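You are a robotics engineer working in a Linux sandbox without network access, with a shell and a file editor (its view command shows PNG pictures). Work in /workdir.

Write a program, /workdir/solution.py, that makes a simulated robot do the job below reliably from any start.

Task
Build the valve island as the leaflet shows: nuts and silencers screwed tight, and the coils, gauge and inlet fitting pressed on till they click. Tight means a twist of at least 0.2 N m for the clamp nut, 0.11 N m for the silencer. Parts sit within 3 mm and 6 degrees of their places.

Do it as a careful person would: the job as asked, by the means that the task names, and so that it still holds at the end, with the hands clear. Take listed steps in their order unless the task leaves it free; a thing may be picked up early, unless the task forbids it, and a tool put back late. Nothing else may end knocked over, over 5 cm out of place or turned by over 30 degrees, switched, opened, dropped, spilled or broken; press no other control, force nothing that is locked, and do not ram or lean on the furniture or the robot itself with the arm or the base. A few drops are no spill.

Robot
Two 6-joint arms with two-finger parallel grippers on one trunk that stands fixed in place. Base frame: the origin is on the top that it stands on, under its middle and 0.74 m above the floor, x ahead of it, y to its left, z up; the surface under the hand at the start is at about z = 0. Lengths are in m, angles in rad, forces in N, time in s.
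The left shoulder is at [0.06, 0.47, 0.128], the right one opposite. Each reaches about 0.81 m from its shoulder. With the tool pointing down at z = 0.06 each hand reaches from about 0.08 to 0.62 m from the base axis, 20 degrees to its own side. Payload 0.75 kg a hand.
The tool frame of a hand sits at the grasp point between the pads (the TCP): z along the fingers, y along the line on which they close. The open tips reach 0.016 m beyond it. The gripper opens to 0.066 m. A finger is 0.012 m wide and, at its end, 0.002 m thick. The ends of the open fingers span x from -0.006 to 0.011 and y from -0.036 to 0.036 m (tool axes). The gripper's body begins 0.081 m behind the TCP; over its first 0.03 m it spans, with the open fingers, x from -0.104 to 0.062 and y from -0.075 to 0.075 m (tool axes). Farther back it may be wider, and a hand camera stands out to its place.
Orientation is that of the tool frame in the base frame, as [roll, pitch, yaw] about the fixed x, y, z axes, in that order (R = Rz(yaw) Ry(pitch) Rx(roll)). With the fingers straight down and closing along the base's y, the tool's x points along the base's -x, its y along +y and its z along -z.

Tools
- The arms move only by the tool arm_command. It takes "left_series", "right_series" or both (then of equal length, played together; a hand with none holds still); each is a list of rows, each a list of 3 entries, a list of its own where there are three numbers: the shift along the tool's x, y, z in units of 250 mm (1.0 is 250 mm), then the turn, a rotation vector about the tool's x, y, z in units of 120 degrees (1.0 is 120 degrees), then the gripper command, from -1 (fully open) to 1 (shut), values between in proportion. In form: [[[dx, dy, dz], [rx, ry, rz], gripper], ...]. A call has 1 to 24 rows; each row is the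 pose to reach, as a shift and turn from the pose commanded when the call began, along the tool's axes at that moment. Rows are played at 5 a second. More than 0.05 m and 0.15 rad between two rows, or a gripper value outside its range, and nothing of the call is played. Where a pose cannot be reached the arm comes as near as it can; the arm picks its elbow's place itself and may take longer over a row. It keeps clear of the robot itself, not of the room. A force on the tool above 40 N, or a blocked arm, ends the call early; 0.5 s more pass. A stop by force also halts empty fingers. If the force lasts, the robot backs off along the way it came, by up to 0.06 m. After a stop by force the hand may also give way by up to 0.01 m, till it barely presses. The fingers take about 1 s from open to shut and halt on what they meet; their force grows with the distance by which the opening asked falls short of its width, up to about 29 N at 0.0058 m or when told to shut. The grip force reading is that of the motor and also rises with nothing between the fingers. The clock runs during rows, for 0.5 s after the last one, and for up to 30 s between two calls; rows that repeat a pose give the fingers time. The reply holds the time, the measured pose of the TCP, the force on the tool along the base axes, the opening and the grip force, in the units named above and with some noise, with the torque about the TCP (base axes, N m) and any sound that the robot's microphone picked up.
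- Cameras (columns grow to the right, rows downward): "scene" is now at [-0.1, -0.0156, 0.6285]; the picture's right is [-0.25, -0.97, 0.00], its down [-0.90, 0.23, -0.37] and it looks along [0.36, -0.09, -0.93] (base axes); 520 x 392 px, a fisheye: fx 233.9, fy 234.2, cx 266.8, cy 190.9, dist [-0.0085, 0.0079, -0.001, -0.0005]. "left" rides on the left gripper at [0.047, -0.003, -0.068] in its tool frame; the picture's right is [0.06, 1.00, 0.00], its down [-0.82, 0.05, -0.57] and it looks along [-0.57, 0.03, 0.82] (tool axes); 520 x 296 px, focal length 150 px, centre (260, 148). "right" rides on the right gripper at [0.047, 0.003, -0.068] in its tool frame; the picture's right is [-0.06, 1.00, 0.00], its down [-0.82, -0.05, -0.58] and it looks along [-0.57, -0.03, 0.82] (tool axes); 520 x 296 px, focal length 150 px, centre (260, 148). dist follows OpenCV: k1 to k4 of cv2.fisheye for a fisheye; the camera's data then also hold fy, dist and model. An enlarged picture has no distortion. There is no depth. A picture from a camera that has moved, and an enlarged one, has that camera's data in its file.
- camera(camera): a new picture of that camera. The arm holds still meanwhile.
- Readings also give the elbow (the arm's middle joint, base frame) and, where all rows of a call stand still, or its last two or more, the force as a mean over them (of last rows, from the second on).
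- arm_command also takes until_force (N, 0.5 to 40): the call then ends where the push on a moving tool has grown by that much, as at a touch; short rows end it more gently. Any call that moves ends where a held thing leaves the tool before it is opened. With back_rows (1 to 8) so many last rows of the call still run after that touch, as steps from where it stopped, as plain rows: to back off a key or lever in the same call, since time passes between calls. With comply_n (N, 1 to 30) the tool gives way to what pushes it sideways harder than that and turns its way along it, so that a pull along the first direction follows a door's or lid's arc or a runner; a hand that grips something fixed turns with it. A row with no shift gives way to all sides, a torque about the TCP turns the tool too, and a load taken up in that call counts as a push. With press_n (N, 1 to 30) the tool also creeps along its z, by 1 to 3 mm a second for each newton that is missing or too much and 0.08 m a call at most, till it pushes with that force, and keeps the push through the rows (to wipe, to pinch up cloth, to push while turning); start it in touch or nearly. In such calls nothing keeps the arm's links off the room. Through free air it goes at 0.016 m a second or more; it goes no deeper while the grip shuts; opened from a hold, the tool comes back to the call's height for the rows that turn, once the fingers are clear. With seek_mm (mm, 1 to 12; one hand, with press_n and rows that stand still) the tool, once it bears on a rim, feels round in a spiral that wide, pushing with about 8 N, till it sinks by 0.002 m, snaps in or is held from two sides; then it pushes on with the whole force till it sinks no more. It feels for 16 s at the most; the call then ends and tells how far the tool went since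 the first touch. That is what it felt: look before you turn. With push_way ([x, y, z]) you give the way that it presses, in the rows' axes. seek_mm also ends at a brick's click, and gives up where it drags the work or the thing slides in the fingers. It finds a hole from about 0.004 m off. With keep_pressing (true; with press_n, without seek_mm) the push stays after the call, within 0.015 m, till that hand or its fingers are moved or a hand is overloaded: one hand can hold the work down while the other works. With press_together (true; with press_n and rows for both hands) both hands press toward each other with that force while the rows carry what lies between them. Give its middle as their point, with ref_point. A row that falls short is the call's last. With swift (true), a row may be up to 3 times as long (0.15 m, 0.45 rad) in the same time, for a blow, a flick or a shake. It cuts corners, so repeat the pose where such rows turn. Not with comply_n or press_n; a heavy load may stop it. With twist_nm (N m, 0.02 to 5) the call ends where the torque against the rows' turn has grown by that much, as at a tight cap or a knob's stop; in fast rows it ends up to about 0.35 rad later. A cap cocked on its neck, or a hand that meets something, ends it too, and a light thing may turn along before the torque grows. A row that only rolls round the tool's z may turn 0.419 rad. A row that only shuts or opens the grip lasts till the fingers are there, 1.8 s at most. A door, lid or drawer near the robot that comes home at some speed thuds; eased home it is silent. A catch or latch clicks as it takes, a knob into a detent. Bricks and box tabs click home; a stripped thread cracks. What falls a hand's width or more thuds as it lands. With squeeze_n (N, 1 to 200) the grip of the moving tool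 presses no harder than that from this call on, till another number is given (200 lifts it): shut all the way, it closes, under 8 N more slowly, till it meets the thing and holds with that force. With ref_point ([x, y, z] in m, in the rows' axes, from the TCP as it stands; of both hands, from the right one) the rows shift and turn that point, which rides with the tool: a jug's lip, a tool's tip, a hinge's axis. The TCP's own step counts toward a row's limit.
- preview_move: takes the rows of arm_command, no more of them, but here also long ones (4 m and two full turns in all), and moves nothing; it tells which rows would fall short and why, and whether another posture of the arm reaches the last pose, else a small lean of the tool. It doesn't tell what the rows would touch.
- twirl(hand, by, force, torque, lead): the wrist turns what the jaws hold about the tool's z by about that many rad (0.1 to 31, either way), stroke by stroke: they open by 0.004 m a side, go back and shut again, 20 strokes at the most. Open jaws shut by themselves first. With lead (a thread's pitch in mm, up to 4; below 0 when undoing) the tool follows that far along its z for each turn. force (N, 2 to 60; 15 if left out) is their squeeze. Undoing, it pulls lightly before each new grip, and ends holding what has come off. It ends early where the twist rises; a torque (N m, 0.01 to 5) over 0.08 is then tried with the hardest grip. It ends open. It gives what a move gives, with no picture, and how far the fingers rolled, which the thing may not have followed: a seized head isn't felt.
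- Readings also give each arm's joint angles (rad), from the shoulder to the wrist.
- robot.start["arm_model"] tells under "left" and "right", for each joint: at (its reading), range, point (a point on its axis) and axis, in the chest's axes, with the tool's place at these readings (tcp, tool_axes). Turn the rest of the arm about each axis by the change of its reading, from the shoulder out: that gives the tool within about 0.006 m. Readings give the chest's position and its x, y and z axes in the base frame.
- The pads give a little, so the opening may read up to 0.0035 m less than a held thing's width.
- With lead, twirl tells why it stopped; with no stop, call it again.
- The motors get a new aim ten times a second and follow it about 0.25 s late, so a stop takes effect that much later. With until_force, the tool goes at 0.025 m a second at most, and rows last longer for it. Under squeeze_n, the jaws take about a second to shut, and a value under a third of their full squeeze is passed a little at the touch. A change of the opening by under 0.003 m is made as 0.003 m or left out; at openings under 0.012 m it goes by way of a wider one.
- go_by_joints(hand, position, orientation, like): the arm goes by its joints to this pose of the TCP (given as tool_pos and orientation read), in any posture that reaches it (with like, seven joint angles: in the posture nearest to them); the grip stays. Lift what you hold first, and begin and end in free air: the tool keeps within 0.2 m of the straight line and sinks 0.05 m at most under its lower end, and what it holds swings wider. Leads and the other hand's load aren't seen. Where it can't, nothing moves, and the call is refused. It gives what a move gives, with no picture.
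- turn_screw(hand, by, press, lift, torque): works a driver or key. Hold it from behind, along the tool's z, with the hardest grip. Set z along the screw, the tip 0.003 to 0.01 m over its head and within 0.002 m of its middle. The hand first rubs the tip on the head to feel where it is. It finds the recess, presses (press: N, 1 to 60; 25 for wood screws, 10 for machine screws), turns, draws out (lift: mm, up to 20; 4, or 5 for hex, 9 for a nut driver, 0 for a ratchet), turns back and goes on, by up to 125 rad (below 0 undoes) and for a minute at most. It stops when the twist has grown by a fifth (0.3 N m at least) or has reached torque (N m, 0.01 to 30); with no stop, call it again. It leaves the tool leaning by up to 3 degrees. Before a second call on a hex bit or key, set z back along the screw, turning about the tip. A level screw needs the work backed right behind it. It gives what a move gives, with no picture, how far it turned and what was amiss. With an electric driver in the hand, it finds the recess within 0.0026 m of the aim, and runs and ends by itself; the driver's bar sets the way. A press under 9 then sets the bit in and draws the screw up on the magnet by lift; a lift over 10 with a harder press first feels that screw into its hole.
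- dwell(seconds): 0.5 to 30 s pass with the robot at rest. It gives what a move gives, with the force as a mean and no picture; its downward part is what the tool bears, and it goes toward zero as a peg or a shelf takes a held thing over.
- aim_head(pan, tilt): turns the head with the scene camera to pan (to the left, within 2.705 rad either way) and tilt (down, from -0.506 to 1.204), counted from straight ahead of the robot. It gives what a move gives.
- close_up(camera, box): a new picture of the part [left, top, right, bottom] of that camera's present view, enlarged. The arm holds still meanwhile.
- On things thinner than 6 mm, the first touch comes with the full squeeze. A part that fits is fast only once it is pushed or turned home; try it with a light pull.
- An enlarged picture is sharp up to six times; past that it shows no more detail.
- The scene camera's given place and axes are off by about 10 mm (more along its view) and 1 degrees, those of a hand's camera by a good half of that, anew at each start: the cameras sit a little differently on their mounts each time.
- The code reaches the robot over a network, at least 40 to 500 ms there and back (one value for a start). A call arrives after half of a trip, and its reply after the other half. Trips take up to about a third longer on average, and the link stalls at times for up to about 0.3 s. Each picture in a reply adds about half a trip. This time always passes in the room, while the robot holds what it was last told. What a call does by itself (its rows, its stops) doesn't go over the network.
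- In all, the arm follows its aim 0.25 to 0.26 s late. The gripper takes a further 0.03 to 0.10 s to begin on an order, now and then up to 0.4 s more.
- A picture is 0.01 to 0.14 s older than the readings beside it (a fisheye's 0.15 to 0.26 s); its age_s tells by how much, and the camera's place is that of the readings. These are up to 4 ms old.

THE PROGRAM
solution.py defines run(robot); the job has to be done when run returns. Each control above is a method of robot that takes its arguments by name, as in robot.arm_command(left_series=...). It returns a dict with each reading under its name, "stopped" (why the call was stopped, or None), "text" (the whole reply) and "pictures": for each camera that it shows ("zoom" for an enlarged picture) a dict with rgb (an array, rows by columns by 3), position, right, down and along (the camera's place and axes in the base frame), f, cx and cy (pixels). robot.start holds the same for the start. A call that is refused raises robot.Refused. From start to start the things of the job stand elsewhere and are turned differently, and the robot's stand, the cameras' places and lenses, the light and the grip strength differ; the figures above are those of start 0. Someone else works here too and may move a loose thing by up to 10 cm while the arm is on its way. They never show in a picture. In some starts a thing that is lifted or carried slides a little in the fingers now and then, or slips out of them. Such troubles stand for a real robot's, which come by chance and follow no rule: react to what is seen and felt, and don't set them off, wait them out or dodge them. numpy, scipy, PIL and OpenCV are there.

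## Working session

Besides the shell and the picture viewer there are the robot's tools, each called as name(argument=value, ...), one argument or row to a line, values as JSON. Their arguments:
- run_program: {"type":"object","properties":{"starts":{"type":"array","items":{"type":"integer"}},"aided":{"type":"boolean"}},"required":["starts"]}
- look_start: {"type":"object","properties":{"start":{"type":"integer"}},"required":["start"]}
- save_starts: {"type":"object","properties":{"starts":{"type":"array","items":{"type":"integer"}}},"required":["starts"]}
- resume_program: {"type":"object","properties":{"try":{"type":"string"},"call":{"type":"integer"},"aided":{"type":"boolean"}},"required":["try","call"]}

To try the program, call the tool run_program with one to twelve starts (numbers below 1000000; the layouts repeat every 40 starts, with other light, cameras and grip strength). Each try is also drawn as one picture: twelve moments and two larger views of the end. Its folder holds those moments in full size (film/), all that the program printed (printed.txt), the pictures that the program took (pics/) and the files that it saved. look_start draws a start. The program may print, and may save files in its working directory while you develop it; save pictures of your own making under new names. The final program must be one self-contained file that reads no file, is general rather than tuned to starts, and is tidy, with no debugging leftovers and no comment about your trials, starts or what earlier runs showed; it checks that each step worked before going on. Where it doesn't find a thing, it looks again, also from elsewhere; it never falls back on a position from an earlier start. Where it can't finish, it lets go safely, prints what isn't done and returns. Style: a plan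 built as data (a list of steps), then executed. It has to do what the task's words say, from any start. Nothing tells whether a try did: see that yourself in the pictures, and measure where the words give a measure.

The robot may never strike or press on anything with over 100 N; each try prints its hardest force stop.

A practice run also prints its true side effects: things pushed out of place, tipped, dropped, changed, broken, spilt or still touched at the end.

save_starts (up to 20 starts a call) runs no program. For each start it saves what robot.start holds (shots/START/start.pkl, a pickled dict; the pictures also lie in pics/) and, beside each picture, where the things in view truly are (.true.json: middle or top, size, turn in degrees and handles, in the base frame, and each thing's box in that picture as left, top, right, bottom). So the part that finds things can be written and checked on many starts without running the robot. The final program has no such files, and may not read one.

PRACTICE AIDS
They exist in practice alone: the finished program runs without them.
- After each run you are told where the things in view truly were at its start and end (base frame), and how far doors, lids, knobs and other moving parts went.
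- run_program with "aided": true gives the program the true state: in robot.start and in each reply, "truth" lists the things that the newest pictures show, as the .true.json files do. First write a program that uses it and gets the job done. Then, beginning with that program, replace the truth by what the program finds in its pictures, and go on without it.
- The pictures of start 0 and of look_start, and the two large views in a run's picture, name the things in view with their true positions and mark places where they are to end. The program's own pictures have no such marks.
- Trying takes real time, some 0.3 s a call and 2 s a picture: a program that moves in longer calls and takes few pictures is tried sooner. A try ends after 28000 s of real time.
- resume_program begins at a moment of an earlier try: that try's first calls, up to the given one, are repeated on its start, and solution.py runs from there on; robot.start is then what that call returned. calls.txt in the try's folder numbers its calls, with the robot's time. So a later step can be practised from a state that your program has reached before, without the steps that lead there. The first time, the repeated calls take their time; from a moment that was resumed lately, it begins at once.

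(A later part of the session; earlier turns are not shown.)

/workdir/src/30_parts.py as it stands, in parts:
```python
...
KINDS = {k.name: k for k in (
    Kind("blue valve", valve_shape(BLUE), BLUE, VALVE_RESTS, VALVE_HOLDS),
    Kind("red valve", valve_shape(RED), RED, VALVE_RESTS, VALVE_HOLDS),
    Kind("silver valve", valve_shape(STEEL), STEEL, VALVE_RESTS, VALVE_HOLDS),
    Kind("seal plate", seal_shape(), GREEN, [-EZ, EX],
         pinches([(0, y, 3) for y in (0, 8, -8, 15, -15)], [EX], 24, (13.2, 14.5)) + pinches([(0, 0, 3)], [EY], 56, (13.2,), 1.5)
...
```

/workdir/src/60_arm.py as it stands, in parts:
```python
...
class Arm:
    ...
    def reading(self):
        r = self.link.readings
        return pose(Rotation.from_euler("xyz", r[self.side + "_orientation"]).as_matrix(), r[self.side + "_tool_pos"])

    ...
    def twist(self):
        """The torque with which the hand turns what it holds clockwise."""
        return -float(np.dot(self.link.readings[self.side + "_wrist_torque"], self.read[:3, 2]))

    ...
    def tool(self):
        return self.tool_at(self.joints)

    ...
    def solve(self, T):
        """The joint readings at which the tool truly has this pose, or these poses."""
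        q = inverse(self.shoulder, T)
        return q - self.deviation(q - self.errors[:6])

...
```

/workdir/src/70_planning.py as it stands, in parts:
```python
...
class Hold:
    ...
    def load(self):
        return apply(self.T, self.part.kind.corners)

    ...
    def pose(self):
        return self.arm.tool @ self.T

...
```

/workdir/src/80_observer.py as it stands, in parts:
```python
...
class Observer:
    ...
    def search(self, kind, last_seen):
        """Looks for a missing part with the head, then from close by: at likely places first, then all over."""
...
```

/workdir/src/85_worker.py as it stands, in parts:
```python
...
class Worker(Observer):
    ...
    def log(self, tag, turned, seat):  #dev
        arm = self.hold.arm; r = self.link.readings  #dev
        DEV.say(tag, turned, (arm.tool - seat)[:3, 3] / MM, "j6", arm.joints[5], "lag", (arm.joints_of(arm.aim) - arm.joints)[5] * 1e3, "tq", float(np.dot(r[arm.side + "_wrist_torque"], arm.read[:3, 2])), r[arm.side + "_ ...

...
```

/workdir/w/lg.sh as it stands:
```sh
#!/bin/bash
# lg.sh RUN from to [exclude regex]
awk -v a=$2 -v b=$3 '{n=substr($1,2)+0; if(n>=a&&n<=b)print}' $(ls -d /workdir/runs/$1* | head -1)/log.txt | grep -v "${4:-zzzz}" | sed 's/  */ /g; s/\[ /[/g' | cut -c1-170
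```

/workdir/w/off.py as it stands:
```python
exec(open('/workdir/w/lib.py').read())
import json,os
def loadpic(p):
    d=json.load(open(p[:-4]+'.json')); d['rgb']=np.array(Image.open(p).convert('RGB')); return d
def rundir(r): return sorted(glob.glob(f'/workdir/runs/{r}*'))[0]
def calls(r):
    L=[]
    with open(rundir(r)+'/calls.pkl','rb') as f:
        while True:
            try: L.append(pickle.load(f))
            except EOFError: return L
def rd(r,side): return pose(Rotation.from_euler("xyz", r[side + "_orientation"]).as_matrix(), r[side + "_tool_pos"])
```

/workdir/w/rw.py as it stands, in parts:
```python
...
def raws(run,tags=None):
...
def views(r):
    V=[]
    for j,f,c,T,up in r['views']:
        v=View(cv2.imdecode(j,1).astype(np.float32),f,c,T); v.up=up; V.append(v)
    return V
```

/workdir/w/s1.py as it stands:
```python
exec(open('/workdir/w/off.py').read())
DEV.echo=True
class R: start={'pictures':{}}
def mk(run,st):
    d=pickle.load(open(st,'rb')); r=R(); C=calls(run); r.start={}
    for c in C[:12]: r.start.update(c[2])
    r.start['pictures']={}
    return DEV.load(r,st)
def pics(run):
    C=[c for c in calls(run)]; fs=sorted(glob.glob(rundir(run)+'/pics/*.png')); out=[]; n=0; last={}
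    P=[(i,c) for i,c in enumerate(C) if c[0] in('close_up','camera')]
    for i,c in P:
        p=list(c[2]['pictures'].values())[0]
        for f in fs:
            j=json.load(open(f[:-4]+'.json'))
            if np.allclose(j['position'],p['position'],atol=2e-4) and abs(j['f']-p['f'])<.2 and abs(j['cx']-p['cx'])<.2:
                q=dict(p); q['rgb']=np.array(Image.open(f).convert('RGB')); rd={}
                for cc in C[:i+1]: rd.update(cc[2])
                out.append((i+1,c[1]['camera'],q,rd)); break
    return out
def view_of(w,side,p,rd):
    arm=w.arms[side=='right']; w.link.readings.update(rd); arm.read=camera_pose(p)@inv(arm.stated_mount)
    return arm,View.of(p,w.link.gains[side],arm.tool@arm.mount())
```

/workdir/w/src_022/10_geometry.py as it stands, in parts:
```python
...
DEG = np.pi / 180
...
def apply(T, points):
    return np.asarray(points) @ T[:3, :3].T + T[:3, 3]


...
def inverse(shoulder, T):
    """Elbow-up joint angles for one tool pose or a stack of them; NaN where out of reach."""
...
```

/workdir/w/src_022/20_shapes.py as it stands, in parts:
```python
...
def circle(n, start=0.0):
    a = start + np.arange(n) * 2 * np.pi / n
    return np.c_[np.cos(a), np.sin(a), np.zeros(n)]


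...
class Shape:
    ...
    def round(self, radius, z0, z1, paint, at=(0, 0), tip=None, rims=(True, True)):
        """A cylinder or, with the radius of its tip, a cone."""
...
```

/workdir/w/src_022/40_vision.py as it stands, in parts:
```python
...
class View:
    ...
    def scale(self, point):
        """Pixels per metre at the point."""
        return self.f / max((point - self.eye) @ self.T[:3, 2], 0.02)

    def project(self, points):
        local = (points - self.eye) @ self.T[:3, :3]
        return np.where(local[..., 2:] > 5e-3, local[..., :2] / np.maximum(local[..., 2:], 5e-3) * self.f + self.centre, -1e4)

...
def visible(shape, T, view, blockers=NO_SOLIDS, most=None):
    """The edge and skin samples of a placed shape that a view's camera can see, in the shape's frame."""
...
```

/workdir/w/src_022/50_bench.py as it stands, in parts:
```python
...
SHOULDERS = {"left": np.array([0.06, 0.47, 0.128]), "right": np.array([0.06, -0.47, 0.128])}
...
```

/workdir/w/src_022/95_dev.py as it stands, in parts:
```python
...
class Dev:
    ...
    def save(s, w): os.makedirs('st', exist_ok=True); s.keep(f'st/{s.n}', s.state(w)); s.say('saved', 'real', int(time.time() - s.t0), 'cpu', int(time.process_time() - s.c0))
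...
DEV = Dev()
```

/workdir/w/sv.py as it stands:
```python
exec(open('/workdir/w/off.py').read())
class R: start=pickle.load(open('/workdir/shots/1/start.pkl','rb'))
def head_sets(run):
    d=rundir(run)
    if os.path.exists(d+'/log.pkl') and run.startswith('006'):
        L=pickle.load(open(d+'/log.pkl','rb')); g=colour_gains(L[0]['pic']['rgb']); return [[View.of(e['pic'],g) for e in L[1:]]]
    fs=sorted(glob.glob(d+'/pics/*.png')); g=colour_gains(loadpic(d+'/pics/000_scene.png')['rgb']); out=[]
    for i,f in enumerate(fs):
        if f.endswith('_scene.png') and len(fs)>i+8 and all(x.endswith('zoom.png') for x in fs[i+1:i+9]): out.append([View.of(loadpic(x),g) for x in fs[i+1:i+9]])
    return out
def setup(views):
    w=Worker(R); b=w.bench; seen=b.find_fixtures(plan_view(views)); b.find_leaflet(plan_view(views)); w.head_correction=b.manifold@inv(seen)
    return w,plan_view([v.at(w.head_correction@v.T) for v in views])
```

```bash
cd /workdir; cat > w/ng.py <<'EOF'
exec(open('/workdir/w/sv.py').read())
import glob,pickle,re
def calls(run):
    out=[]
    with open(glob.glob(f'/workdir/runs/{run}*')[0]+'/calls.pkl','rb') as f:
        while True:
            try: out.append(pickle.load(f))
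            except EOFError: return out
if __name__=='__main__':
  for d in sorted(glob.glob(f'/workdir/runs/{sys.argv[1]}*')):
    L=open(d+'/log.txt').read().split('\n'); C=None
    for l in L:
        if 'does not get there' in l:
            n=int(l[1:].split()[0]); C=C or calls(os.path.basename(d)); side='left' if 'left' in l else 'right'
            print(os.path.basename(d),l)
            for k in range(n-2,n):
                c,a,r=C[k]
                if c=='arm_command': print('    ',k+1,len(a[side+'_series']) if side+'_series' in a else 'other',np.array(r[side+'_tool_pos'])*1e3,np.array(r[side+'_joint angles'])[[0,1,3,4,5,6]],r[side+'_ft_force'],[t for t in r['text'].split('\n') if 'reach' in t or 'short' in t][:1])
EOF
export OMP_NUM_THREADS=1; python3 w/ng.py 022 | cut -c1-330
```

```text
022_start40 [392 702s] SETBACK the right arm does not get there
     391 1 [376.   82.2  80.9] [0.96 0.82 0.87 0.33 1.07 2.52] [2.3, 2.9, 1.9] []
     392 5 [376.2  81.4  80.2] [0.96 0.81 0.87 0.34 1.07 2.53] [5.4, 7.8, -0.8] []
022_start40 [456 817s] SETBACK the left arm does not get there
     455 3 [605.3  60.2  76.9] [0.51 0.95 0.72 0.59 0.96 2.35] [-1.2, 0.2, 2.1] []
     456 5 [604.1  62.1  71.8] [0.51 0.95 0.74 0.59 0.96 2.35] [5.4, -3.3, -1.4] []
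022_start42 [465 937s] SETBACK the left arm does not get there
     464 2 [304.7 -99.9  94.6] [1.09 0.68 1.07 0.31 0.94 2.6 ] [0.0, -0.4, 2.2] []
     465 5 [302.7 -98.4  86.7] [1.08 0.68 1.1  0.34 0.92 2.6 ] [5.6, -8.6, -1.6] []
022_start42 [978 1996s] SETBACK the left arm does not get there
     977 4 [109.7 -49.4  91.1] [ 1.45  0.64  1.06  0.06  1.45 -0.59] [-0.7, -1.5, 1.5] []
     978 5 [110.9 -48.5  87.1] [ 1.45  0.64  1.08  0.06  1.44 -0.58] [0.6, -10.9, 0.5] []
022_start43 [449 792s] SETBACK the right arm does not get there
     448 1 [396.8 -91.1  89.3] [ 0.84  0.58  1.19  0.01  1.38 -0.89] [1.2, 0.4, 2.7] []
     449 3 [396.4 -94.1  81.9] [ 0.84  0.58  1.22  0.01  1.36 -0.9 ] [2.5, 5.1, -0.4] []
022_start47 [759 1574s] carry_on the right arm does not get there
     758 17 [266.5 -54.  128.8] [ 1.32  0.92  0.68 -0.64  2.19 -0.78] [3.6, 13.8, -0.6] ['right hand out of reach, approached as far as the arm can: row 2 (row 2: joint 5 at its end (1 is at the shoulder); short by 0.008 m and 0.017 rad)']
     759 15 [265.2 -56.2 126.8] [ 1.32  0.91  0.7  -0.63  2.19 -0.77] [2.2, 11.5, 0.0] ['right hand out of reach, approached as far as the arm can: row 2 (row 2: joint 5 at its end (1 is at the shoulder); short by 0.009 m and 0.07 rad)']
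022_start47 [765 1591s] SETBACK the left arm does not get there
     764 22 [532.5  70.1  82.4] [ 0.78  0.69  1.1  -0.32  0.91  0.62] [1.7, -1.9, 2.4] []
     765 5 [532.4  74.1  77.5] [ 0.78  0.69  1.11 -0.32  0.91  0.62] [5.3, -6.8, 1.2] []
022_start47 [979 2019s] SETBACK the right arm does not get there
     978 20 [404.6 -96.4  75.7] [0.71 1.02 0.51 0.33 2.03 0.75] [1.1, 0.2, 2.5] []
     979 3 [398.4 -99.8  61.3] [0.71 1.   0.6  0.32 1.99 0.74] [12.3, 10.4, 0.1] []
022_start55 [42 124s] SETBACK the left arm does not get there
     41 4 [137.7 -93.9  71.5] [ 1.56  0.75  0.99 -0.38  1.31 -0.39] [0.5, -1.9, 2.2] []
     42 5 [137.2 -92.2  67.6] [ 1.56  0.75  1.   -0.37  1.31 -0.38] [0.3, -10.8, 0.1] []
022_start55 [994 1665s] SETBACK the right arm does not get there
     993 15 [53.1 75.6 82.7] [1.58 0.79 0.83 0.01 1.57 0.1 ] [-0.2, 0.4, 2.0] []
     994 3 [54.4 77.4 74.1] [1.58 0.79 0.86 0.01 1.53 0.1 ] [-1.1, 12.6, 0.5] []
022_start62 [541 991s] SETBACK the right arm does not get there
     540 22 [418.  -52.3  74. ] [ 0.87  0.72  0.98 -0.01  1.39 -0.69] [1.3, 1.9, 3.1] []
     541 5 [415.4 -54.5  67. ] [ 0.87  0.72  1.   -0.01  1.38 -0.69] [5.8, 7.1, 0.2] []
022_start69 [51 143s] SETBACK the right arm does not get there
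     50 8 [254.5  88.9  75.6] [ 1.47  0.9   0.84 -0.78  1.41 -1.57] [-0.3, 1.0, 2.0] []
     51 5 [256.7  88.5  72.6] [ 1.47  0.9   0.85 -0.78  1.4  -1.57] [0.8, 10.3, -0.3] []
022_start74 [810 1366s] SETBACK the right arm does not get there
     809 7 [463.8 -69.9  67.4] [ 0.79  0.91  0.66 -0.01  1.6  -2.17] [0.1, 0.8, 3.0] []
     810 5 [462.9 -72.6  62.6] [ 0.78  0.91  0.68 -0.01  1.59 -2.17] [7.4, 7.3, 0.8] []
```

```bash
cd /workdir; cat > w/ng2.py <<'EOF'
__name__='x'
exec(open('/workdir/w/ng.py').read())
for run,n,side in (('022_start42',978,'left'),('022_start42',465,'left'),('022_start40',392,'right'),('022_start55',994,'right'),('022_start74',810,'right'),('022_start69',51,'right')):
    C=calls(run); sh=SHOULDERS[side]
    def rd(r): return pose(Rotation.from_euler("xyz", r[side+"_orientation"]).as_matrix(), r[side+"_tool_pos"])
    print(run,n)
    for k in (n-2,n-1,n):
        c,a,r=C[k]; r0=C[k-1][2]
        j=k-1
        while side+'_orientation' not in C[j][2]: j-=1
        T0=rd(C[j][2]); 
        if c!='arm_command' or side+'_series' not in a: continue
        rows=a[side+'_series']; s=rows[-1]
        cmd=T0@twist(np.r_[np.array(s[0])*.25,np.array(s[1])*120*DEG])
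        print('  ',k+1,len(rows),'dt %.1f'%(r['clock']-C[j][2]['clock']),'cmd',(cmd-T0)[:3,3]*1e3,'got',(rd(r)-T0)[:3,3]*1e3,'dq cmd',np.round((inverse(sh,cmd)-inverse(sh,T0))*1e3),'got',np.round((inverse(sh,rd(r))-inverse(sh,T0))*1e3))
EOF
export OMP_NUM_THREADS=1; python3 w/ng2.py | sed 's/  */ /g'
```

```text
022_start42 978
 977 4 dt 1.6 cmd [ 0.01 0.46 -18.79] got [ 1.2 -0.4 -21.1] dq cmd [ -0. 7. 51. 0. -58. 0.] got [ 3. 13. 49. -2. -61. 9.]
 978 5 dt 1.9 cmd [ 2.74 -0.69 10.12] got [ 1.2 0.9 -4. ] dq cmd [ 5. -23. 7. -0. -9. -6.] got [ 2. -0. 14. 0. -13. -6.]
 979 7 dt 2.3 cmd [ 0.05 -0.63 40.67] got [ 0.2 0.4 38.2] dq cmd [ 0. -15. -110. 0. 123. -0.] got [ 0. -13. -105. 2. 123. -5.]
022_start42 465
 464 2 dt 1.3 cmd [ 0.09 0.18 -3.01] got [ 0.5 0.4 -3.1] dq cmd [ 0. 2. 7. -1. -9. 3.] got [ 1. 4. 3. 0. -3. 2.]
 465 5 dt 1.9 cmd [-0.65 0.45 10.52] got [-2. 1.5 -7.9] dq cmd [ 5. -25. 19. -26. -14. 7.] got [ 4. -1. 30. -28. -24. 9.]
 466 7 dt 2.3 cmd [ 0.21 0.01 39.4 ] got [ 0.4 0.7 32.9] dq cmd [ -0. -27. -86. 27. 106. -40.] got [ 2. -21. -75. 21. 97. -36.]
022_start40 392
 391 1 dt 0.8 cmd [0. 0. 0.] got [ 0. -0.1 -0.2] dq cmd [0. 0. 0. 0. 0. 0.] got [-0. -0. 1. 0. -1. -0.]
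 392 5 dt 1.5 cmd [ 1.56 -0.98 14.62] got [ 0.2 -0.8 -0.7] dq cmd [ -5. -30. 14. 10. -8. 10.] got [-2. -0. 3. 4. 1. 14.]
 393 7 dt 2.2 cmd [ 0.58 0.22 42.81] got [-0.2 -2. 35.8] dq cmd [ 0. -11. -122. -22. 124. 42.] got [ -2. -22. -79. -16. 96. 41.]
022_start55 994
 993 15 dt 4.2 cmd [-131.47 184.96 -84.67] got [-130.4 189. -68.9] dq cmd [ 349. 679. -810. 6. 152. 542.] got [ 351. 671. -849. -5. 177. 545.]
 994 3 dt 1.2 cmd [2.93 2.11 5.58] got [ 1.3 1.8 -8.6] dq cmd [ -5. -23. 24. -1. -31. -6.] got [ -3. 2. 25. 1. -37. -3.]
 995 7 dt 2.0 cmd [ 0.15 1.32 42.29] got [ 0.7 0.2 38.3] dq cmd [ -0. -6. -130. -0. 127. -2.] got [ -1. -2. -124. -0. 126. -1.]
022_start74 810
 809 7 dt 1.9 cmd [ -9.12 17.03 -78.92] got [ -5.3 18.9 -75.6] dq cmd [ 33. 84. 105. -0. -130. -81.] got [ 32. 95. 74. -2. -122. -87.]
 810 5 dt 1.6 cmd [ 0.2 -1.77 7.28] got [-0.9 -2.7 -4.8] dq cmd [ -5. -26. 26. 7. -13. -0.] got [-3. 1. 15. 3. -2. 3.]
 811 8 dt 2.2 cmd [ 0.26 0.37 29.47] got [-0.5 0.2 38.5] dq cmd [ 0. 51. -196. -0. 163. -4.] got [ -0. 24. -174. 3. 154. -2.]
022_start69 51
 50 8 dt 2.3 cmd [-28.93 16.3 -71.71] got [-27.7 18.3 -67.6] dq cmd [ 76. 43. 196. -96. -176. 163.] got [ 74. 48. 173. -95. -167. 155.]
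 51 5 dt 1.8 cmd [ 2.28 0.77 12.37] got [ 2.2 -0.4 -3. ] dq cmd [ -5. -25. 3. 6. -7. -0.] got [ -4. -3. 15. -1. -16. 9.]
 52 7 dt 2.1 cmd [ 0.01 0.67 39.3 ] got [ 0.2 -1.3 31.7] dq cmd [ 0. -27. -81. 9. 74. -77.] got [ 0. -17. -73. 7. 76. -78.]
```

```bash
cd /workdir; w/lg.sh 022_start40 386 400 | head -20; w/lg.sh 022_start55 985 1000 | head; sed -n 70,76p src/10_geometry.py; grep -n "calibrated" runs/022_start40/log.txt | tail -1 | cut -c1-400
```

```text
[388 689s] island 1 0.73 1521.36 [0.04 -1.39 -1.48] [0. 0.22 -0.23]
[388 689s] seated blue valve 0.91 [0.55 -0.39 0.16 -0.07 -0.32 0.2 ] [0.91 0.91 0.91 0.86]
[388 689s] RESULT blue valve [0.39 -0.35 0.16 -0.07 -0.32 0.2 ]
[388 689s] saved real 623 cpu 88
[388 689s] STEP 7 red valve
[388 689s] hop red valve right cost 2.41 legs 1 slant 30.0 checked 5 [379.56 95.96 0.95 -1.47 1.15 -6.2 ] -> [303.99 -135.18 37.99 -0. -0. -90.27]
[392 702s] SETBACK the right arm does not get there
[393 704s] hop red valve right cost 4.19 legs 1 slant 30.0 checked 10 [379.56 95.96 0.95 -1.47 1.15 -6.2 ] -> [303.99 -135.18 37.99 -0. -0. -90.27]
[395 707s] part red valve 0.9 [0.86 3.99 -1.76] low -1.04
[395 707s] hop red valve right cost 3.97 legs 1 slant 30.0 checked 11 [380.92 100.45 0.22 -0.38 0.18 -5.53] -> [303.99 -135.18 37.99 -0. -0. -90.27]
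[398 713s] at grasp [-0.59 0.05 0.08 -0.14 0.02 0.31] [-0.8 -1.5 2.8]
[399 714s] gripped 23.5 24.0 33.5
[989 1657s] > arm_command {'until_force': 20} heard: snap | stopped in row 6 (right hand): the force on the tool changed by as much as was asked
[989 1657s] pushed 20 [-0.8, -0.5, 1.2] [186.06 -116.64 111.97]
[992 1660s] island 1 0.77 1063.67 [-0.27 -0.87 0.52] [-0.21 -0.19 -0.09]
[992 1660s] seated coil 0.79 [-0.51 0.48 -0.14 1.14 0.09 1.31] [0.78 0.79 0.54 0.45 0.36 0.42 0.39]
[992 1660s] RESULT coil [-0.48 0.22 -0.14 1.14 0.09 1.31]
[992 1660s] saved real 1443 cpu 113
[992 1660s] STEP 14 coil
[992 1660s] hop coil right cost 2.04 legs 1 slant 0.0 checked 13 [58.36 75.94 0.25 -0.75 -0.56 -10.1 ] -> [186.69 -75.6 70.27 0. 0. 0. ]
[994 1665s] SETBACK the right arm does not get there
[995 1667s] hop coil right cost 3.74 legs 1 slant 0.0 checked 13 [58.36 75.94 0.25 -0.75 -0.56 -10.1 ] -> [186.69 -75.6 70.27 0. 0. -90. ]


def gap(A, B):
    """Distance and angle between two poses."""
    return norm(A[:3, 3] - B[:3, 3]), norm(rotvec(A[:3, :3].T @ B[:3, :3]))


12:[38 86s] calibrated [-0.5   1.58 -2.56  0.09 -0.68  4.22  0.17 -0.08  0.23  4.65 -6.67  9.03  0.06  0.11 -0.11] [ 0.72 -0.06  0.43 -3.54 -0.95  2.52  0.25 -0.08 -0.33  1.97 -4.91 -1.16  0.7   0.14  0.02] [ 303.9  -155.18   31.99   -0.     -0.    -90.27] rms 0.7
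```

```bash
cd /workdir; cat >> w/ng2.py <<'EOF'
print()
for run,n,side,st in (('022_start55',994,'right',992),('022_start40',392,'right',388)):
    r=R(); r.start=dict(R.start); w=DEV.load(r,f'/workdir/runs/{run}/st/{st}.pkl'); arm=[a for a in w.arms if a.side==side][0]; C=calls(run)
    for k in (n-2,n-1):
        w.link.readings.update(C[k][2]); arm.read=arm.reading(); print(run,k+1,arm.tool[:3,3]*1e3,arm.joints, 'solve err', (arm.solve(arm.tool)-arm.joints)*1e3)
    a=C[n-1][1][side+'_series']; print(np.array([s[0] for s in a])*250)
EOF
export OMP_NUM_THREADS=1; python3 w/ng2.py | sed 's/  */ /g' | tail -14
```

```text
 52 7 dt 2.1 cmd [ 0.01 0.67 39.3 ] got [ 0.2 -1.3 31.7] dq cmd [ 0. -27. -81. 9. 74. -77.] got [ 0. -17. -73. 7. 76. -78.]

022_start55 993 [56.05 73.85 79.17] [1.58 0.79 0.83 0.01 1.56 0.1 ] solve err [ 0. -0.02 0. -0. -0.03 -0. ]
022_start55 994 [57.33 75.53 70.56] [1.58 0.79 0.86 0.01 1.53 0.1 ] solve err [ 0. -0.02 -0. -0. -0.03 -0. ]
[[-0.34 -1.35 -1.39]
 [-2.12 -2.67 -5.7 ]
 [-2.12 -2.67 -5.7 ]]
022_start40 391 [378.91 81.19 76.16] [0.96 0.82 0.87 0.33 1.07 2.52] solve err [ 0. -0. -0. -0. 0.01 0. ]
022_start40 392 [379.1 80.36 75.41] [0.96 0.82 0.87 0.34 1.08 2.53] solve err [ 0. -0. 0. -0. 0.01 0. ]
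[[ 0.24 -0.25 -0.92]
 [ 3.84 0.37 -8.37]
 [ 5.49 0.64 -11.86]
 [ 6.19 0.76 -13.35]
 [ 6.19 0.76 -13.35]]
```

```bash
cd /workdir; awk '/STEP 18/,0' runs/022_start55/log.txt | grep -vE "lowered|settled|island|held|off " | sed 's/  */ /g; s/\[ /[/g' | cut -c1-175 | head -48
```

```text
[1138 1920s] STEP 18 inlet fitting
[1138 1920s] hop inlet fitting left cost 19.09 legs 3 slant 90.0 checked 141 [455.37 134.06 6.74 -80.21 -41.54 24.89] -> [291.72 35.67 7.36 -90.45 14.68 -32.51]
[1142 1933s] part inlet fitting 0.73 [-6.69 4.85 2.01] low 1.61
[1142 1933s] hop inlet fitting left cost 21.58 legs 3 slant 90.0 checked 128 [450.11 140.43 7.25 -68.44 -58.6 15.45] -> [291.72 35.67 7.36 -93.53 -0.6 -47.29]
[1145 1940s] at grasp [-0.42 -0.77 0.31 0.08 -0.05 0.13] [1.7 -0.9 2.4]
[1146 1941s] gripped 14.4 14.0 32.4
[1157 1960s] hop inlet fitting left cost 9.72 legs 2 slant 45.0 checked 88 [291.72 35.67 7.36 -93.53 -0.6 -47.29] -> [220.68 82.4 21.27 0. 0. 45. ]
[1160 1967s] part inlet fitting 0.78 [1.5 -0.56 0.92] low 0.85
[1160 1967s] hop inlet fitting left cost 9.66 legs 2 slant 45.0 checked 109 [293.25 35.1 7.01 -91.67 0.16 -46.95] -> [220.68 82.4 21.27 0. 0. 45. ]
[1163 1974s] at grasp [-0.78 1.44 -0.73 0.24 0.12 -0.03] [0.9 -1.1 1.9]
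[1164 1975s] gripped 13.8 14.0 32.8
[1181 2021s] > arm_command {'press_n': 8, 'seek_mm': 4} the left tool went since the first touch: [-0.0093, 0.0023, -0.0055]
[1182 2022s] > arm_command {'until_force': 1} stopped in row 2 (left hand): the force on the tool changed by as much as was asked
[1182 2022s] pushed 1 [-0.5, 0.0, 1.8] [221.67 82.67 63.51]
[1182 2022s] FELT [-7. 5.32 3.02 -0.21 -0.49 1.28]
[1202 2054s] hop inlet fitting left cost 0.4 legs 1 slant 0.0 checked 24 [222.13 82.83 28.72 -0.44 -0.91 45.64] -> [220.68 82.4 21.27 -0. -0. -120. ]
[1205 2060s] seated inlet fitting 0.69 [-0.33 -0.06 3.32 0.11 1.32 -134.8 ] [0.65 0.62 0.68 0.65 0.64 0.69 0.67 0.67 0.69 0.24 0.27 0.25]
[1205 2060s] part inlet fitting 0.71 [-0.7 1.09 -0.53] low 28.1
[1205 2060s] hop inlet fitting left cost 0.38 legs 1 slant 0.0 checked 5 [221.01 82.46 24.59 -1.07 0.09 45.19] -> [220.68 82.4 21.27 -0. -0. -120. ]
[1208 2068s] at grasp [-1.52 -1.59 -1.92 0.32 -0.19 -0.18] [1.2 -1.1 2.8]
[1209 2069s] at grasp [-0.52 0.05 0.56 -0.01 -0.23 0.17] [-0.4 -0.6 2. ]
[1210 2070s] gripped 13.5 14.0 33.2
[1213 2077s] SETBACK the inlet fitting has slipped out of the fingers
[1217 2082s] seated inlet fitting 0.7 [0.58 -0.39 4.36 -0.66 0.8 -43.24] [0.65 0.68 0.65 0.65 0.69 0.69 0.66 0.7 0.67 0.3 0.26 0.3 ]
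[1217 2082s] part inlet fitting 0.69 [12.74 -0.9 1.3 ] low 25.64
[1218 2086s] hop inlet fitting left cost 0.35 legs 1 slant 0.0 checked 16 [220.1 82.79 25.63 -1. -0.83 136.76] -> [220.68 82.4 21.27 0. 0. -60. ]
[1221 2090s] seated inlet fitting 0.73 [-0.23 -0.47 4.43 0.55 1.06 -41.2 ] [0.65 0.7 0.65 0.66 0.72 0.66 0.69 0.73 0.67 0.28 0.27 0.3 ]
[1221 2090s] hop inlet fitting left cost 0.32 legs 1 slant 0.0 checked 5 [220.91 82.87 25.7 -1.35 0.7 138.8 ] -> [220.68 82.4 21.27 0. 0. -60. ]
[1224 2098s] at grasp [2.22 0.3 2.18 -0.09 0.69 -0.08] [1.5 -0.9 2.7]
[1225 2100s] at grasp [0.83 0.64 2.56 0.04 0.22 -0.08] [0.9 -0.2 -3.1]
[1226 2101s] gripped 13.5 14.0 32.9
[1228 2106s] > arm_command {} stopped in row 22 (left hand): the arm was blocked (hand on something outside)
[1233 2113s] > arm_command {'until_force': 20} stopped in row 5 (left hand): the force on the tool passed its limit at 45 N (the readings are from after the stop)
[1233 2113s] pushed 20 [-0.7, 0.6, 1.6] [213.23 82.11 57.81]
[1234 2115s] > arm_command {'until_force': 27} heard: snap | stopped in row 5 (left hand): the force on the tool changed by as much as was asked
[1234 2115s] pushed 27 [0.0, 3.1, -7.0] [213.74 81.8 56.65]
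[1236 2118s] > arm_command {} heard: pop
[1238 2120s] seated inlet fitting 0.71 [0.18 -0.31 3.16 0.94 1.44 32.44] [0.62 0.7 0.69 0.63 0.71 0.71 0.46 0.51 0.52 0.17 0.23 0.25]
[1238 2120s] RESULT inlet fitting [0.65 -0.46 3.15 0.09 1.71 -27.56]
[1238 2120s] SETBACK the inlet fitting does not sit at its place
[1239 2123s] hop inlet fitting left cost 0.61 legs 1 slant 0.0 checked 24 [220.5 82.71 24.43 1.91 -1.25 -147.54] -> [220.68 82.4 21.27 0. 0. 0. ]
[1242 2128s] seated inlet fitting 0.75 [-0.41 -0.25 2.62 1.26 0.33 35.43] [0.69 0.69 0.73 0.7 0.74 0.75 0.72 0.73 0.74 0.27 0.23 0.29]
[1242 2128s] hop inlet fitting left cost 0.55 legs 1 slant 0.0 checked 9 [221.09 82.65 23.9 0.43 -1.64 -144.55] -> [220.68 82.4 21.27 0. 0. 0. ]
[1245 2136s] at grasp [-1.02 -0.02 0.67 -0.01 0.1 0.02] [0.8 -1.7 2.9]
[1246 2137s] gripped 12.9 14.0 33.0
[1248 2140s] > arm_command {} stopped in row 12 (left hand): the arm was blocked (hand on something outside)
[1253 2146s] > arm_command {'until_force': 20} stopped in row 4 (left hand): the force on the tool passed its limit at 48 N (the readings are from after the stop)
[1253 2146s] pushed 20 [-0.5, 0.7, 0.8] [216.72 86.67 58.12]
```

```bash
cd /workdir; cat w/ba2.py; cat w/t3.py; cat w/rw.py; cat w/sh.py | head -20
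```

```text
exec(open('/workdir/w/rw.py').read())
_spread=Shape.spread
class RP: counts=None; i=0; mode=None
def spread(self,length,least=1):
    if RP.mode=='replay':
        n=RP.counts[RP.i]; RP.i+=1; return (np.arange(n)[:,None]+.5)/n
    r=_spread(self,length,least)
    if RP.mode=='record': RP.counts.append(len(r))
    return r
Shape.spread=spread
def family(build,p):
    RP.mode='record'; RP.counts=[]; s=build(p); alts=[]
    for k in p:
        RP.mode='replay'; RP.i=0; alts.append(build({**p,k:p[k]+0.02}))
    RP.mode=None; return s,alts
def allrows(s,eye):
    e=s.edge; r=s.rod; P=[e[:,:3]]
    height=((eye-r[:,:3])*r[:,3:6]).sum(1,keepdims=True); across=eye-r[:,:3]-height*r[:,3:6]
    cos=(r[:,6:7]+r[:,7:8]*height)/(np.linalg.norm(across,axis=1,keepdims=True)+1e-9); across=unit(across)
    for side in(-1,1):
        out=cos*across+side*np.sqrt(np.clip(1-cos**2,0,1))*np.cross(r[:,3:6],across); P.append(r[:,:3]+out*r[:,6:7])
    return np.vstack(P)
def system(V,s,alts,T,blockers,pivot,reach):
    """per-view normal equations over [pose(6), dims, bias px]"""
    edges,_=visible(s,T,V[0],blockers); eye=apply(inv(T),V[0].eye); A=allrows(s,eye)
    idx=cKDTree(A).query(edges[:,:3])[1]; edges=np.c_[edges,idx]
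    D=np.stack([(allrows(a,eye)-A)/0.02 for a in alts],-1)   # m per mm
    mid=apply(T,pivot); m=len(alts)+1; H=np.zeros((6+m,6+m)); g=np.zeros(6+m); res=[]
    for v in V:
        v=v.coarse(mid,reach*MM/3.5); sc=v.scale(mid)*MM; width=max(1.5,reach*sc); noise=np.hypot(.4,.12*sc)
        used,target,normal,_,strength=match_edges(v,T,edges,width)
        if len(used)<5: continue
        pts=apply(T,used[:,:3]); local=(pts-v.eye)@v.T[:3,:3]; depth=np.maximum(local[:,2:],5e-3)
        err=((v.project(pts)-target)*normal).sum(1)
        way=np.c_[normal,-(normal*local[:,:2]).sum(1)/depth[:,0]]*v.f/depth@v.T[:3,:3].T
        Jd=np.einsum('ni,nim->nm',way@T[:3,:3],D[used[:,11].astype(int)])
        border=np.abs(used[:,6:9]).sum(1)>0
        J=np.c_[way,np.cross(pts-mid,way),Jd,border*1.0]; err=err+border*BIAS[0]
        w=strength*used[:,9]/6/noise**2/(1+(err/max(1.5*noise,.4*width))**2)**2
        H+=J.T*w@J; g+=J.T@(w*err); res.append(np.c_[used[:,11],err/sc,strength])
    return H,g,res
BIAS=[0.0]
def adjust(build,p,items,iters=(2,1.5,1.2,.9,.7,.6,.6),sd=1.0,bias_sd=1e-3,fixed=(),out=True):
    """items: dicts V,T,blockers,pivot,prior(T)->(info 6x6, stray 6)"""
    p=dict(p); p0=dict(p); keys=list(p); m=len(keys)+1; BIAS[0]=0
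    for reach in iters:
        s,alts=family(build,p); S=np.diag([1/(1e-3 if k in fixed else sd)**2 for k in keys]+[1/bias_sd**2]); b=S@np.r_[[p[k]-p0[k] for k in keys],BIAS[0]]; back=[]
        for it in items:
            H,g,it['res']=system(it['V'],s,alts,it['T'],it['blockers'],it['pivot'],reach)
            K,stray=it['prior'](it['T'],s); it['stray']=stray
            Hpp=H[:6,:6]+K; gp=g[:6]+K@stray; X=np.linalg.solve(Hpp,np.c_[H[:6,6:],gp])
            S+=H[6:,6:]-H[6:,:6]@X[:,:-1]; b+=g[6:]-H[6:,:6]@X[:,-1]; back.append(X)
        d=-np.linalg.solve(S,b)
        for k,x in zip(keys,d): p[k]+=x
        BIAS[0]+=d[-1]
        for it,X in zip(items,back):
            st=-(X[:,-1]+X[:,:-1]@d); mid=apply(it['T'],it['pivot']); it['T']=shift(*(mid+st[:3]))@pose(rot(st[3:]))@shift(*-mid)@it['T']
    sdv=np.sqrt(np.diag(np.linalg.inv(S)))
    if out: print(len(items),'views;',' '.join(f'{k} {p0[k]:g}->{p[k]:.2f}({e:.2f})' for k,e in zip(keys,sdv)),'bias',round(BIAS[0],2))
    return p
def prior_about(E,sp,pivot,rolls=False):
    def f(T,s):
        K=np.diag(1/np.asarray(sp,float)**2)
        if rolls:
            a=np.eye(3)-np.outer(T[:3,2],T[:3,2]); K[3:,3:]=a@K[3:,3:]@a+20*np.eye(3)
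            return K,np.r_[apply(T,pivot)-apply(E,pivot),rotvec(swing(E[:3,2],T[:3,2]))]
        return K,np.r_[apply(T,pivot)-apply(E,pivot),rotvec(T[:3,:3]@E[:3,:3].T)]
    return f
def items_for(name,runs,least=.7,held=True):
    kind=KINDS[name]; out=[]
    for run in runs:
        R=raws(run); 
        for i,r in enumerate(R):
            if r.get('kind')!=name or r['tag']=='result' or r['score']<least: continue
            T=r['T']; it=dict(V=views(r),T=T,blockers=r['blockers'].astype(float),pivot=kind.centre,n=r['n'],run=r['run'],tag=r['tag'])
            if r['tag']=='held':
                if not held: continue
                it['prior']=prior_about(T,[.01,.002,.01,.05,.2,.2],kind.centre,kind.shape.rolls)
            elif i+1<len(R) and R[i+1]['tag']=='result':
                seat=R[i-1]['T']@R[i+1]['seat']; E=kind.nearest(seat,T) if not kind.shape.rolls else seat
                if gap(E@shift(*kind.centre),T@shift(*kind.centre))[0]>.006: continue
                it['tag']='result'; it['prior']=prior_about(E,[.0007,.0007,.0004,.01,.01,1],kind.centre,kind.shape.rolls)
            else:
                low=kind.lowest(T); floor=min((0,.014,.018),key=lambda z:abs(z-low)) if name in('seal plate','gauge','inlet fitting') else 0
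                if abs(low-floor)>.007: continue
                E=shift(z=floor-low)@T; it['prior']=prior_about(E,[.05,.05,.0018,.02,.02,1],kind.centre,kind.shape.rolls)
            out.append(it)
    return out
def report(items):
    for tag in('part','result','held'):
        z=np.array([it['stray'][:3] for it in items if it['tag']==tag])/MM
        if len(z): print('  ',tag,len(z),'mean',z.mean(0),'sd',z.std(0))
exec(open('/workdir/w/ba2.py').read())
def valve(paint): return lambda p: (Shape(2.5).box((p['w'],p['l']),p['z0'],p['h'],paint).round(p['r'],32,p['zc'],BRASS,(0,p['y']),rims=(True,False)).round(p['r'],p['zc'],p['top'],BRASS,(0,p['y']),tip=p['rt'],rims=(False,True)))
for n,c in(('red valve',RED),('silver valve',STEEL)):
    I=items_for(n,['02'],.7); p=adjust(valve(c),dict(w=24,l=58,z0=0,h=32,r=4.5,y=15,zc=53.5,top=55,rt=3),I,fixed=('z0',)); report(I)
I=items_for('clamp bar',['02'],.6); p=adjust(lambda p: plate_shape((p['l'],p['w']),p['h'],STEEL,[((k*p['x'],0),p['r']) for k in(-1,1)],2.2),dict(l=207.6,w=17.6,h=10,x=92,r=3.75),I,fixed=('x',)); report(I)
I=items_for('clamp nut',['02'],.65); p=adjust(lambda p:(Shape().round(p['r'],0,p['z'],BRASS,rims=(True,False)).polygon(12,p['R'],p['z'],p['h'],BRASS).disc(p['ri'],p['h'],BLACK).disc(p['ri'],0,BLACK,up=-EZ)),dict(r=8,z=5,R=13,h=15,ri=3.25),I); report(I)
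exec(open('/workdir/w/s1.py').read())
def raws(run,tags=None):
    out=[]
    for d in sorted(glob.glob(f'/workdir/runs/{run}*')):
      if not os.path.exists(d+'/raw.pkl'): continue
      with open(d+'/raw.pkl','rb') as f:
        while True:
            try: r=pickle.load(f)
            except EOFError: break
            r['run']=os.path.basename(d)
            if tags is None or r['tag'] in tags: out.append(r)
    return out
def views(r):
    V=[]
    for j,f,c,T,up in r['views']:
        v=View(cv2.imdecode(j,1).astype(np.float32),f,c,T); v.up=up; V.append(v)
    return V
import sys,glob,re,os
from PIL import Image
# sh.py RUNPREFIX cols scale regex [from to]
run=sorted(glob.glob(f'/workdir/runs/{sys.argv[1]}*'))[0]; cols=int(sys.argv[2]); sc=float(sys.argv[3])
fs=[f for f in sorted(glob.glob(run+'/dbg/*.jpg')) if re.search(sys.argv[4],os.path.basename(f)) and (len(sys.argv)<6 or int(sys.argv[5])<=int(os.path.basename(f)[:4])<=int(sys.argv[6]))][:24]
if os.path.exists('/workdir/w/c.png'): os.remove('/workdir/w/c.png')
ims=[Image.open(f) for f in fs]; ims=[i.resize((int(i.width*sc),int(i.height*sc)),Image.LANCZOS) for i in ims]
w=max(i.width for i in ims); h=max(i.height for i in ims); W=Image.new('RGB',(w*cols,h*((len(ims)+cols-1)//cols)))
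for k,i in enumerate(ims): W.paste(i,((k%cols)*w,(k//cols)*h))
W.save('/workdir/w/c.png'); print(len(ims))
```

```bash
cd /workdir; cat > w/gal.py <<'EOF'
# gal.py RUN kind tagregex cols size [every] : crops of raw pictures round the fit, no overlay except sparse dots
exec(open('/workdir/w/rw.py').read())
import re
run,name,tag,cols,S=sys.argv[1],sys.argv[2],sys.argv[3],int(sys.argv[4]),int(sys.argv[5]); every=int(sys.argv[6]) if len(sys.argv)>6 else 1; dots=len(sys.argv)>7
kind=KINDS[name]; ims=[]
for r in [r for r in raws(run) if r.get('kind')==name and re.search(tag,r['tag'])][::every][:cols*3]:
    v=views(r)[0]; c=v.project(apply(r['T'],kind.centre)); h=1.25*kind.radius*v.scale(apply(r['T'],kind.centre)); k=S/2/h
    M=np.array([[k,0,S/2-k*c[0]],[0,k,S/2-k*c[1]]]); im=cv2.warpAffine(v.rgb,M,(S,S),flags=cv2.INTER_CUBIC).clip(0,255).astype(np.uint8)
    if dots:
        e,_=visible(kind.shape,r['T'],v,r['blockers'].astype(float))
        for p in v.project(apply(r['T'],e[:,:3]))@M[:,:2].T+M[:,2]: cv2.circle(im,tuple(np.round(p*16).astype(int).tolist()),14,(255,0,0),-1,cv2.LINE_AA,4)
    cv2.putText(im,f"{r['run'][-2:]} {r['n']} {r['tag']} {r['score']:.2f}",(2,12),0,.42,(255,255,0)); ims.append(im)
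while len(ims)%cols: ims.append(ims[0]*0)
Image.fromarray(np.vstack([np.hstack(ims[i:i+cols]) for i in range(0,len(ims),cols)])).save('/workdir/w/c.png')
EOF
export OMP_NUM_THREADS=1; python3 w/gal.py 022 "inlet fitting" . 5 260 7 d
```

```text
(no output)
```

View /workdir/w/c.png

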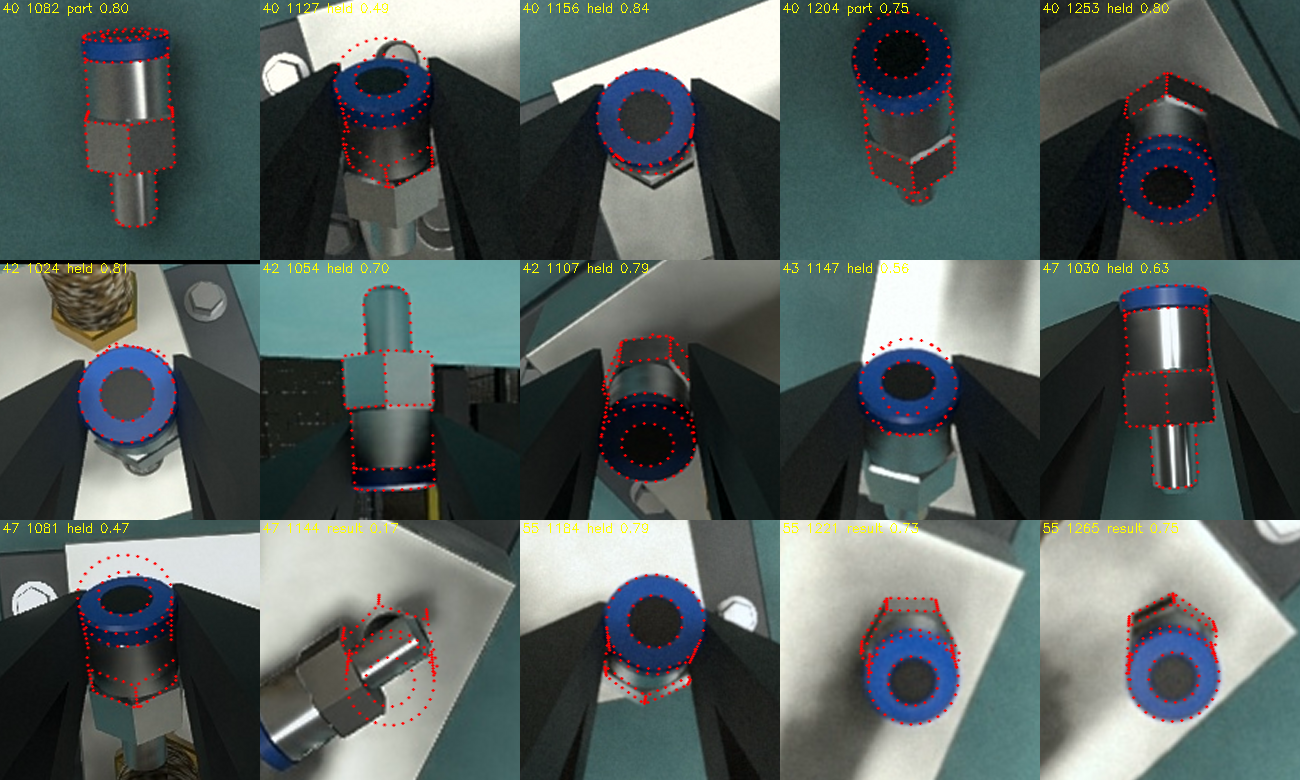

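```bash
cd /workdir; awk '/STEP 18/,0' runs/022_start40/log.txt | grep -vE "settled|island" | sed 's/  */ /g; s/\[ /[/g' | cut -c1-150 | head -42; echo;  awk '/STEP 18/,0' runs/022_start47/log.txt | grep -vE "settled|island|lowered" | sed 's/  */ /g; s/\[ /[/g' | cut -c1-150 | head -34
```

```text
[1080 1906s] STEP 18 inlet fitting
[1080 1906s] hop inlet fitting right cost 19.85 legs 3 slant 105.0 checked 24 [398.34 -217.61 6.87 -80.67 -76.12 110.22] -> [104.33 -91.72 7.36 -80.94
[1082 1913s] part inlet fitting 0.8 [0.8 3.17 -0.31] low -0.22
[1083 1913s] neighbours 1 0.34 1024.47 [-1.69 -0.07 -0.27] [-0.05 0.51 0.03]
[1083 1913s] hop inlet fitting right cost 20.03 legs 3 slant 120.0 checked 20 [399.14 -214.42 7.1 -80.28 -77.64 108.51] -> [104.33 -91.72 7.36 -79.66 
[1086 1920s] at grasp [-0.01 -0.25 -0.5 0.12 -0.02 0.05] [3.2 3.3 9.3]
[1087 1922s] gripped 14.5 14.0 32.6
[1090 1928s] held 0.62 [-1.37 0.38 -0.47] [-1.79 -0.88 -1.52]
[1092 1931s] lowered 0.98 [-3.24 -7.44 -0.55 -0.49 0.55 -0.4 ] [1.2 1. 1. ]
[1093 1932s] lowered 2.16 [-2.81 -6.57 -0.54 -0.49 0.67 -0.41] [0.5 1.7 1.7]
[1094 1933s] lowered 1.85 [-1.44 -4.53 -1.25 -0.51 0.85 -0.42] [0.5 1.2 2.4]
[1095 1934s] lowered 1.94 [-0.46 -2.69 -1.44 -0.51 0.84 -0.43] [0.4 1.9 1.8]
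[1096 1935s] lowered 2.2 [0.41 -0.95 -1.38 -0.33 0.92 -0.43] [0.9 2.5 4.2]
[1097 1937s] lowered 4.27 [0.62 -0.94 -1.2 -0.42 0.74 -0.57] [1. -0.1 10. ]
[1099 1940s] hop inlet fitting right cost 9.59 legs 2 slant 45.0 checked 5 [104.33 -91.72 7.36 -79.66 -81.34 109.66] -> [284.24 -293.09 20.99 0. 0. 10
[1101 1946s] part inlet fitting 0.81 [-0.77 2.6 0.5 ] low 0.45
[1101 1946s] hop inlet fitting right cost 9.96 legs 2 slant 45.0 checked 8 [103.66 -89.29 7.06 -79.85 -79.11 111.16] -> [284.24 -293.09 20.99 0. 0. 10
[1104 1952s] at grasp [-1.19 0.29 -0.07 0.17 -0.02 -0.02] [-0.7 1.2 2. ]
[1105 1954s] gripped 13.8 14.0 32.7
[1108 1961s] held 0.83 [-0.09 0.32 1.88] [-0.78 14.71 2.31]
[1108 1961s] hop inlet fitting right cost 6.95 legs 2 slant 30.26 checked 6 [103.66 -89.29 7.06 -79.85 -79.11 111.16] -> [284.24 -293.09 20.99 0. 0. 1
[1110 1965s] held 0.84 [-0.2 -0.08 0.25] [-1.7 -0.66 0.72]
[1111 1965s] off [0.54 -2.01 30.31 -0.28 -0.58 0. ]
[1114 1970s] held 0.82 [-0.03 0.01 0.02] [-0.69 0.05 -0.12]
[1115 1970s] off [0.08 0.5 17.53 -0.08 -0.72 0. ]
[1117 1975s] lowered 0.38 [0.64 0. 14.29 -0.28 -0.15 0.47] [1.3 0.8 1.2]
[1118 1976s] lowered 0.49 [0.29 0.29 12.17 -0.61 0.01 0.14] [1.2 1.3 4.9]
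[1119 1977s] lowered 2.67 [0.36 0.26 12.18 -0.48 0.01 0.16] [-4.7 -3. 4.5]
[1120 1978s] lowered 4.79 [0.45 0.32 12.19 -0.23 -0.29 -0.08] [-2. -2.1 14.8]
[1121 1992s] > arm_command {'press_n': 8, 'seek_mm': 4} the right tool went since the first touch: [-0.0065, -0.0002, -0.013] | stopped in row 2 (righ
[1122 1994s] > arm_command {'until_force': 1} stopped in row 4 (right hand): the force on the tool changed by as much as was asked
[1122 1994s] pushed 1 [-0.7, 0.4, -0.8] [284.63 -296.55 55.34]
[1122 1994s] FELT [1.78 7.38 -0.75 0.17 -0.37 0.31]
[1124 1996s] held 0.51 [1.58 2.85 2.26] [11.98 6.18 -22.67]
[1125 1996s] off [4.62 4.23 27.32 4.42 -5.28 -0. ]
[1127 2001s] held 0.49 [2.77 4.72 -3.42] [23.77 -39.28 -23.8 ]
[1128 2001s] off [-9.01 -17.85 22.87 -36.43 16.88 0. ]
[1131 2013s] lowered 0.6 [0.01 0.24 11.95 0.13 -0.23 0.16] [1.2 -0.2 1.2]
[1132 2014s] lowered 0.41 [0.16 0.53 9.72 0.34 -0.13 0.25] [0.1 -0.8 5.3]
[1133 2015s] lowered 2.47 [0.22 0.44 9.7 0.32 -0.17 0.03] [1.8 0.7 8. ]
[1134 2027s] > arm_command {'press_n': 8, 'seek_mm': 4} the right tool went since the first touch: [0.001, -0.0005, -0.0081] | stopped in row 2 (right
[1135 2028s] > arm_command {'until_force': 1} stopped in row 1 (right hand): the force on the tool changed by as much as was asked

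[1021 2117s] STEP 18 inlet fitting
[1021 2117s] hop inlet fitting right cost 22.66 legs 3 slant 120.0 checked 464 [160.58 -306.5 7.66 12.11 108.48 -97.51] -> [161.72 -75.67 7.36 0.71 10
[1023 2126s] part inlet fitting 0.75 [-3.95 -6.21 0.86] low 0.8
[1023 2126s] hop inlet fitting right cost 24.31 legs 3 slant 120.0 checked 507 [156.9 -312.62 7.05 11.05 107.02 -101.2 ] -> [161.72 -75.67 7.36 -1.1 1
[1026 2137s] at grasp [-0.39 -0.9 -1.14 0.3 0.02 0.1 ] [0.1 2.3 10.4]
[1027 2138s] gripped 15.2 14.0 33.3
[1030 2144s] held 0.63 [0.84 0.89 -0.33] [0.45 -0.95 -0.11]
[1038 2158s] hop inlet fitting right cost 12.8 legs 2 slant 45.0 checked 432 [161.72 -75.67 7.36 -1.1 105.08 -91.55] -> [284.48 -85.58 21.09 0. 0. 120
[1040 2166s] part inlet fitting 0.85 [3.66 -0.71 0.57] low 0.49
[1040 2166s] hop inlet fitting right cost 11.74 legs 2 slant 45.0 checked 422 [165.28 -76.44 7.01 -0.3 102.81 -91.5 ] -> [284.48 -85.58 21.09 0. 0. 12
[1043 2176s] at grasp [-0.73 -1.16 -1.84 0.04 -0.06 0.7 ] [1. 0.6 1.4]
[1044 2177s] at grasp [-0.93 -0.06 -0.4 0.04 0.05 0.07] [2.9 0.3 2.8]
[1045 2178s] gripped 13.7 14.0 33.2
[1048 2187s] held 0.78 [-0.14 0.62 -0.04] [-3.73 3.47 2.56]
[1049 2187s] off [2.22 0.07 28.96 2.18 -2.19 -0. ]
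[1052 2194s] held 0.85 [-0.19 0.14 0.11] [2.48 -1.19 -1.27]
[1053 2194s] SETBACK the manifold is not seen well enough
[1054 2198s] hop inlet fitting right cost 11.85 legs 2 slant 42.79 checked 467 [165.28 -76.44 7.01 -0.3 102.81 -91.5 ] -> [170. -90. -0. -0. -0. -121.
[1058 2210s] held 0.84 [-0.37 -0.04 4.8 ] [1.07 19.46 -1.3 ]
[1058 2210s] hop inlet fitting right cost 8.64 legs 2 slant 23.33 checked 416 [165.28 -76.44 7.01 -0.3 102.81 -91.5 ] -> [284.48 -85.58 21.09 0. 0. 12
[1062 2223s] held 0.81 [-0.22 0.22 0.25] [1.05 -0.22 -1.6 ]
[1063 2223s] off [-0.15 -0.42 28.47 0.64 0.24 0. ]
[1068 2234s] held 0.86 [0.03 0.16 -0.16] [1.17 0.23 -0.86]
[1069 2234s] off [-1.45 -0.05 16.58 0.45 0.41 0. ]
[1078 2263s] > arm_command {'press_n': 8, 'seek_mm': 4} the right tool went since the first touch: [0.0012, -0.0075, -0.0118] | stopped in row 2 (righ
[1079 2265s] > arm_command {'until_force': 1} stopped in row 5 (right hand): the force on the tool changed by as much as was asked
[1079 2265s] pushed 1 [-1.5, -1.5, -0.8] [293.08 -92.5 57.54]
[1079 2265s] FELT [-3.37 5.92 -3.07 0.44 -0.27 1.03]
[1081 2268s] held 0.47 [5.38 0.02 -4.46] [1.94 -34.61 -1.14]
[1082 2268s] off [-11.14 -10.97 32.42 -27.34 20.59 0. ]
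[1087 2282s] held 0.7 [0.77 0.59 -5.53] [-1.9 -24.08 -2.12]
[1088 2282s] off [-7.85 -13.38 17.51 -21.16 11.66 0. ]
[1089 2290s] > arm_command {} right hand out of reach, approached as far as the arm can: row 22 (row 22: joint 5 at its end (1 is at the shoulder); sh
[1090 2292s] > arm_command {} right hand out of reach, approached as far as the arm can: row 6 (row 6: joint 5 at its end (1 is at the shoulder); shor
```

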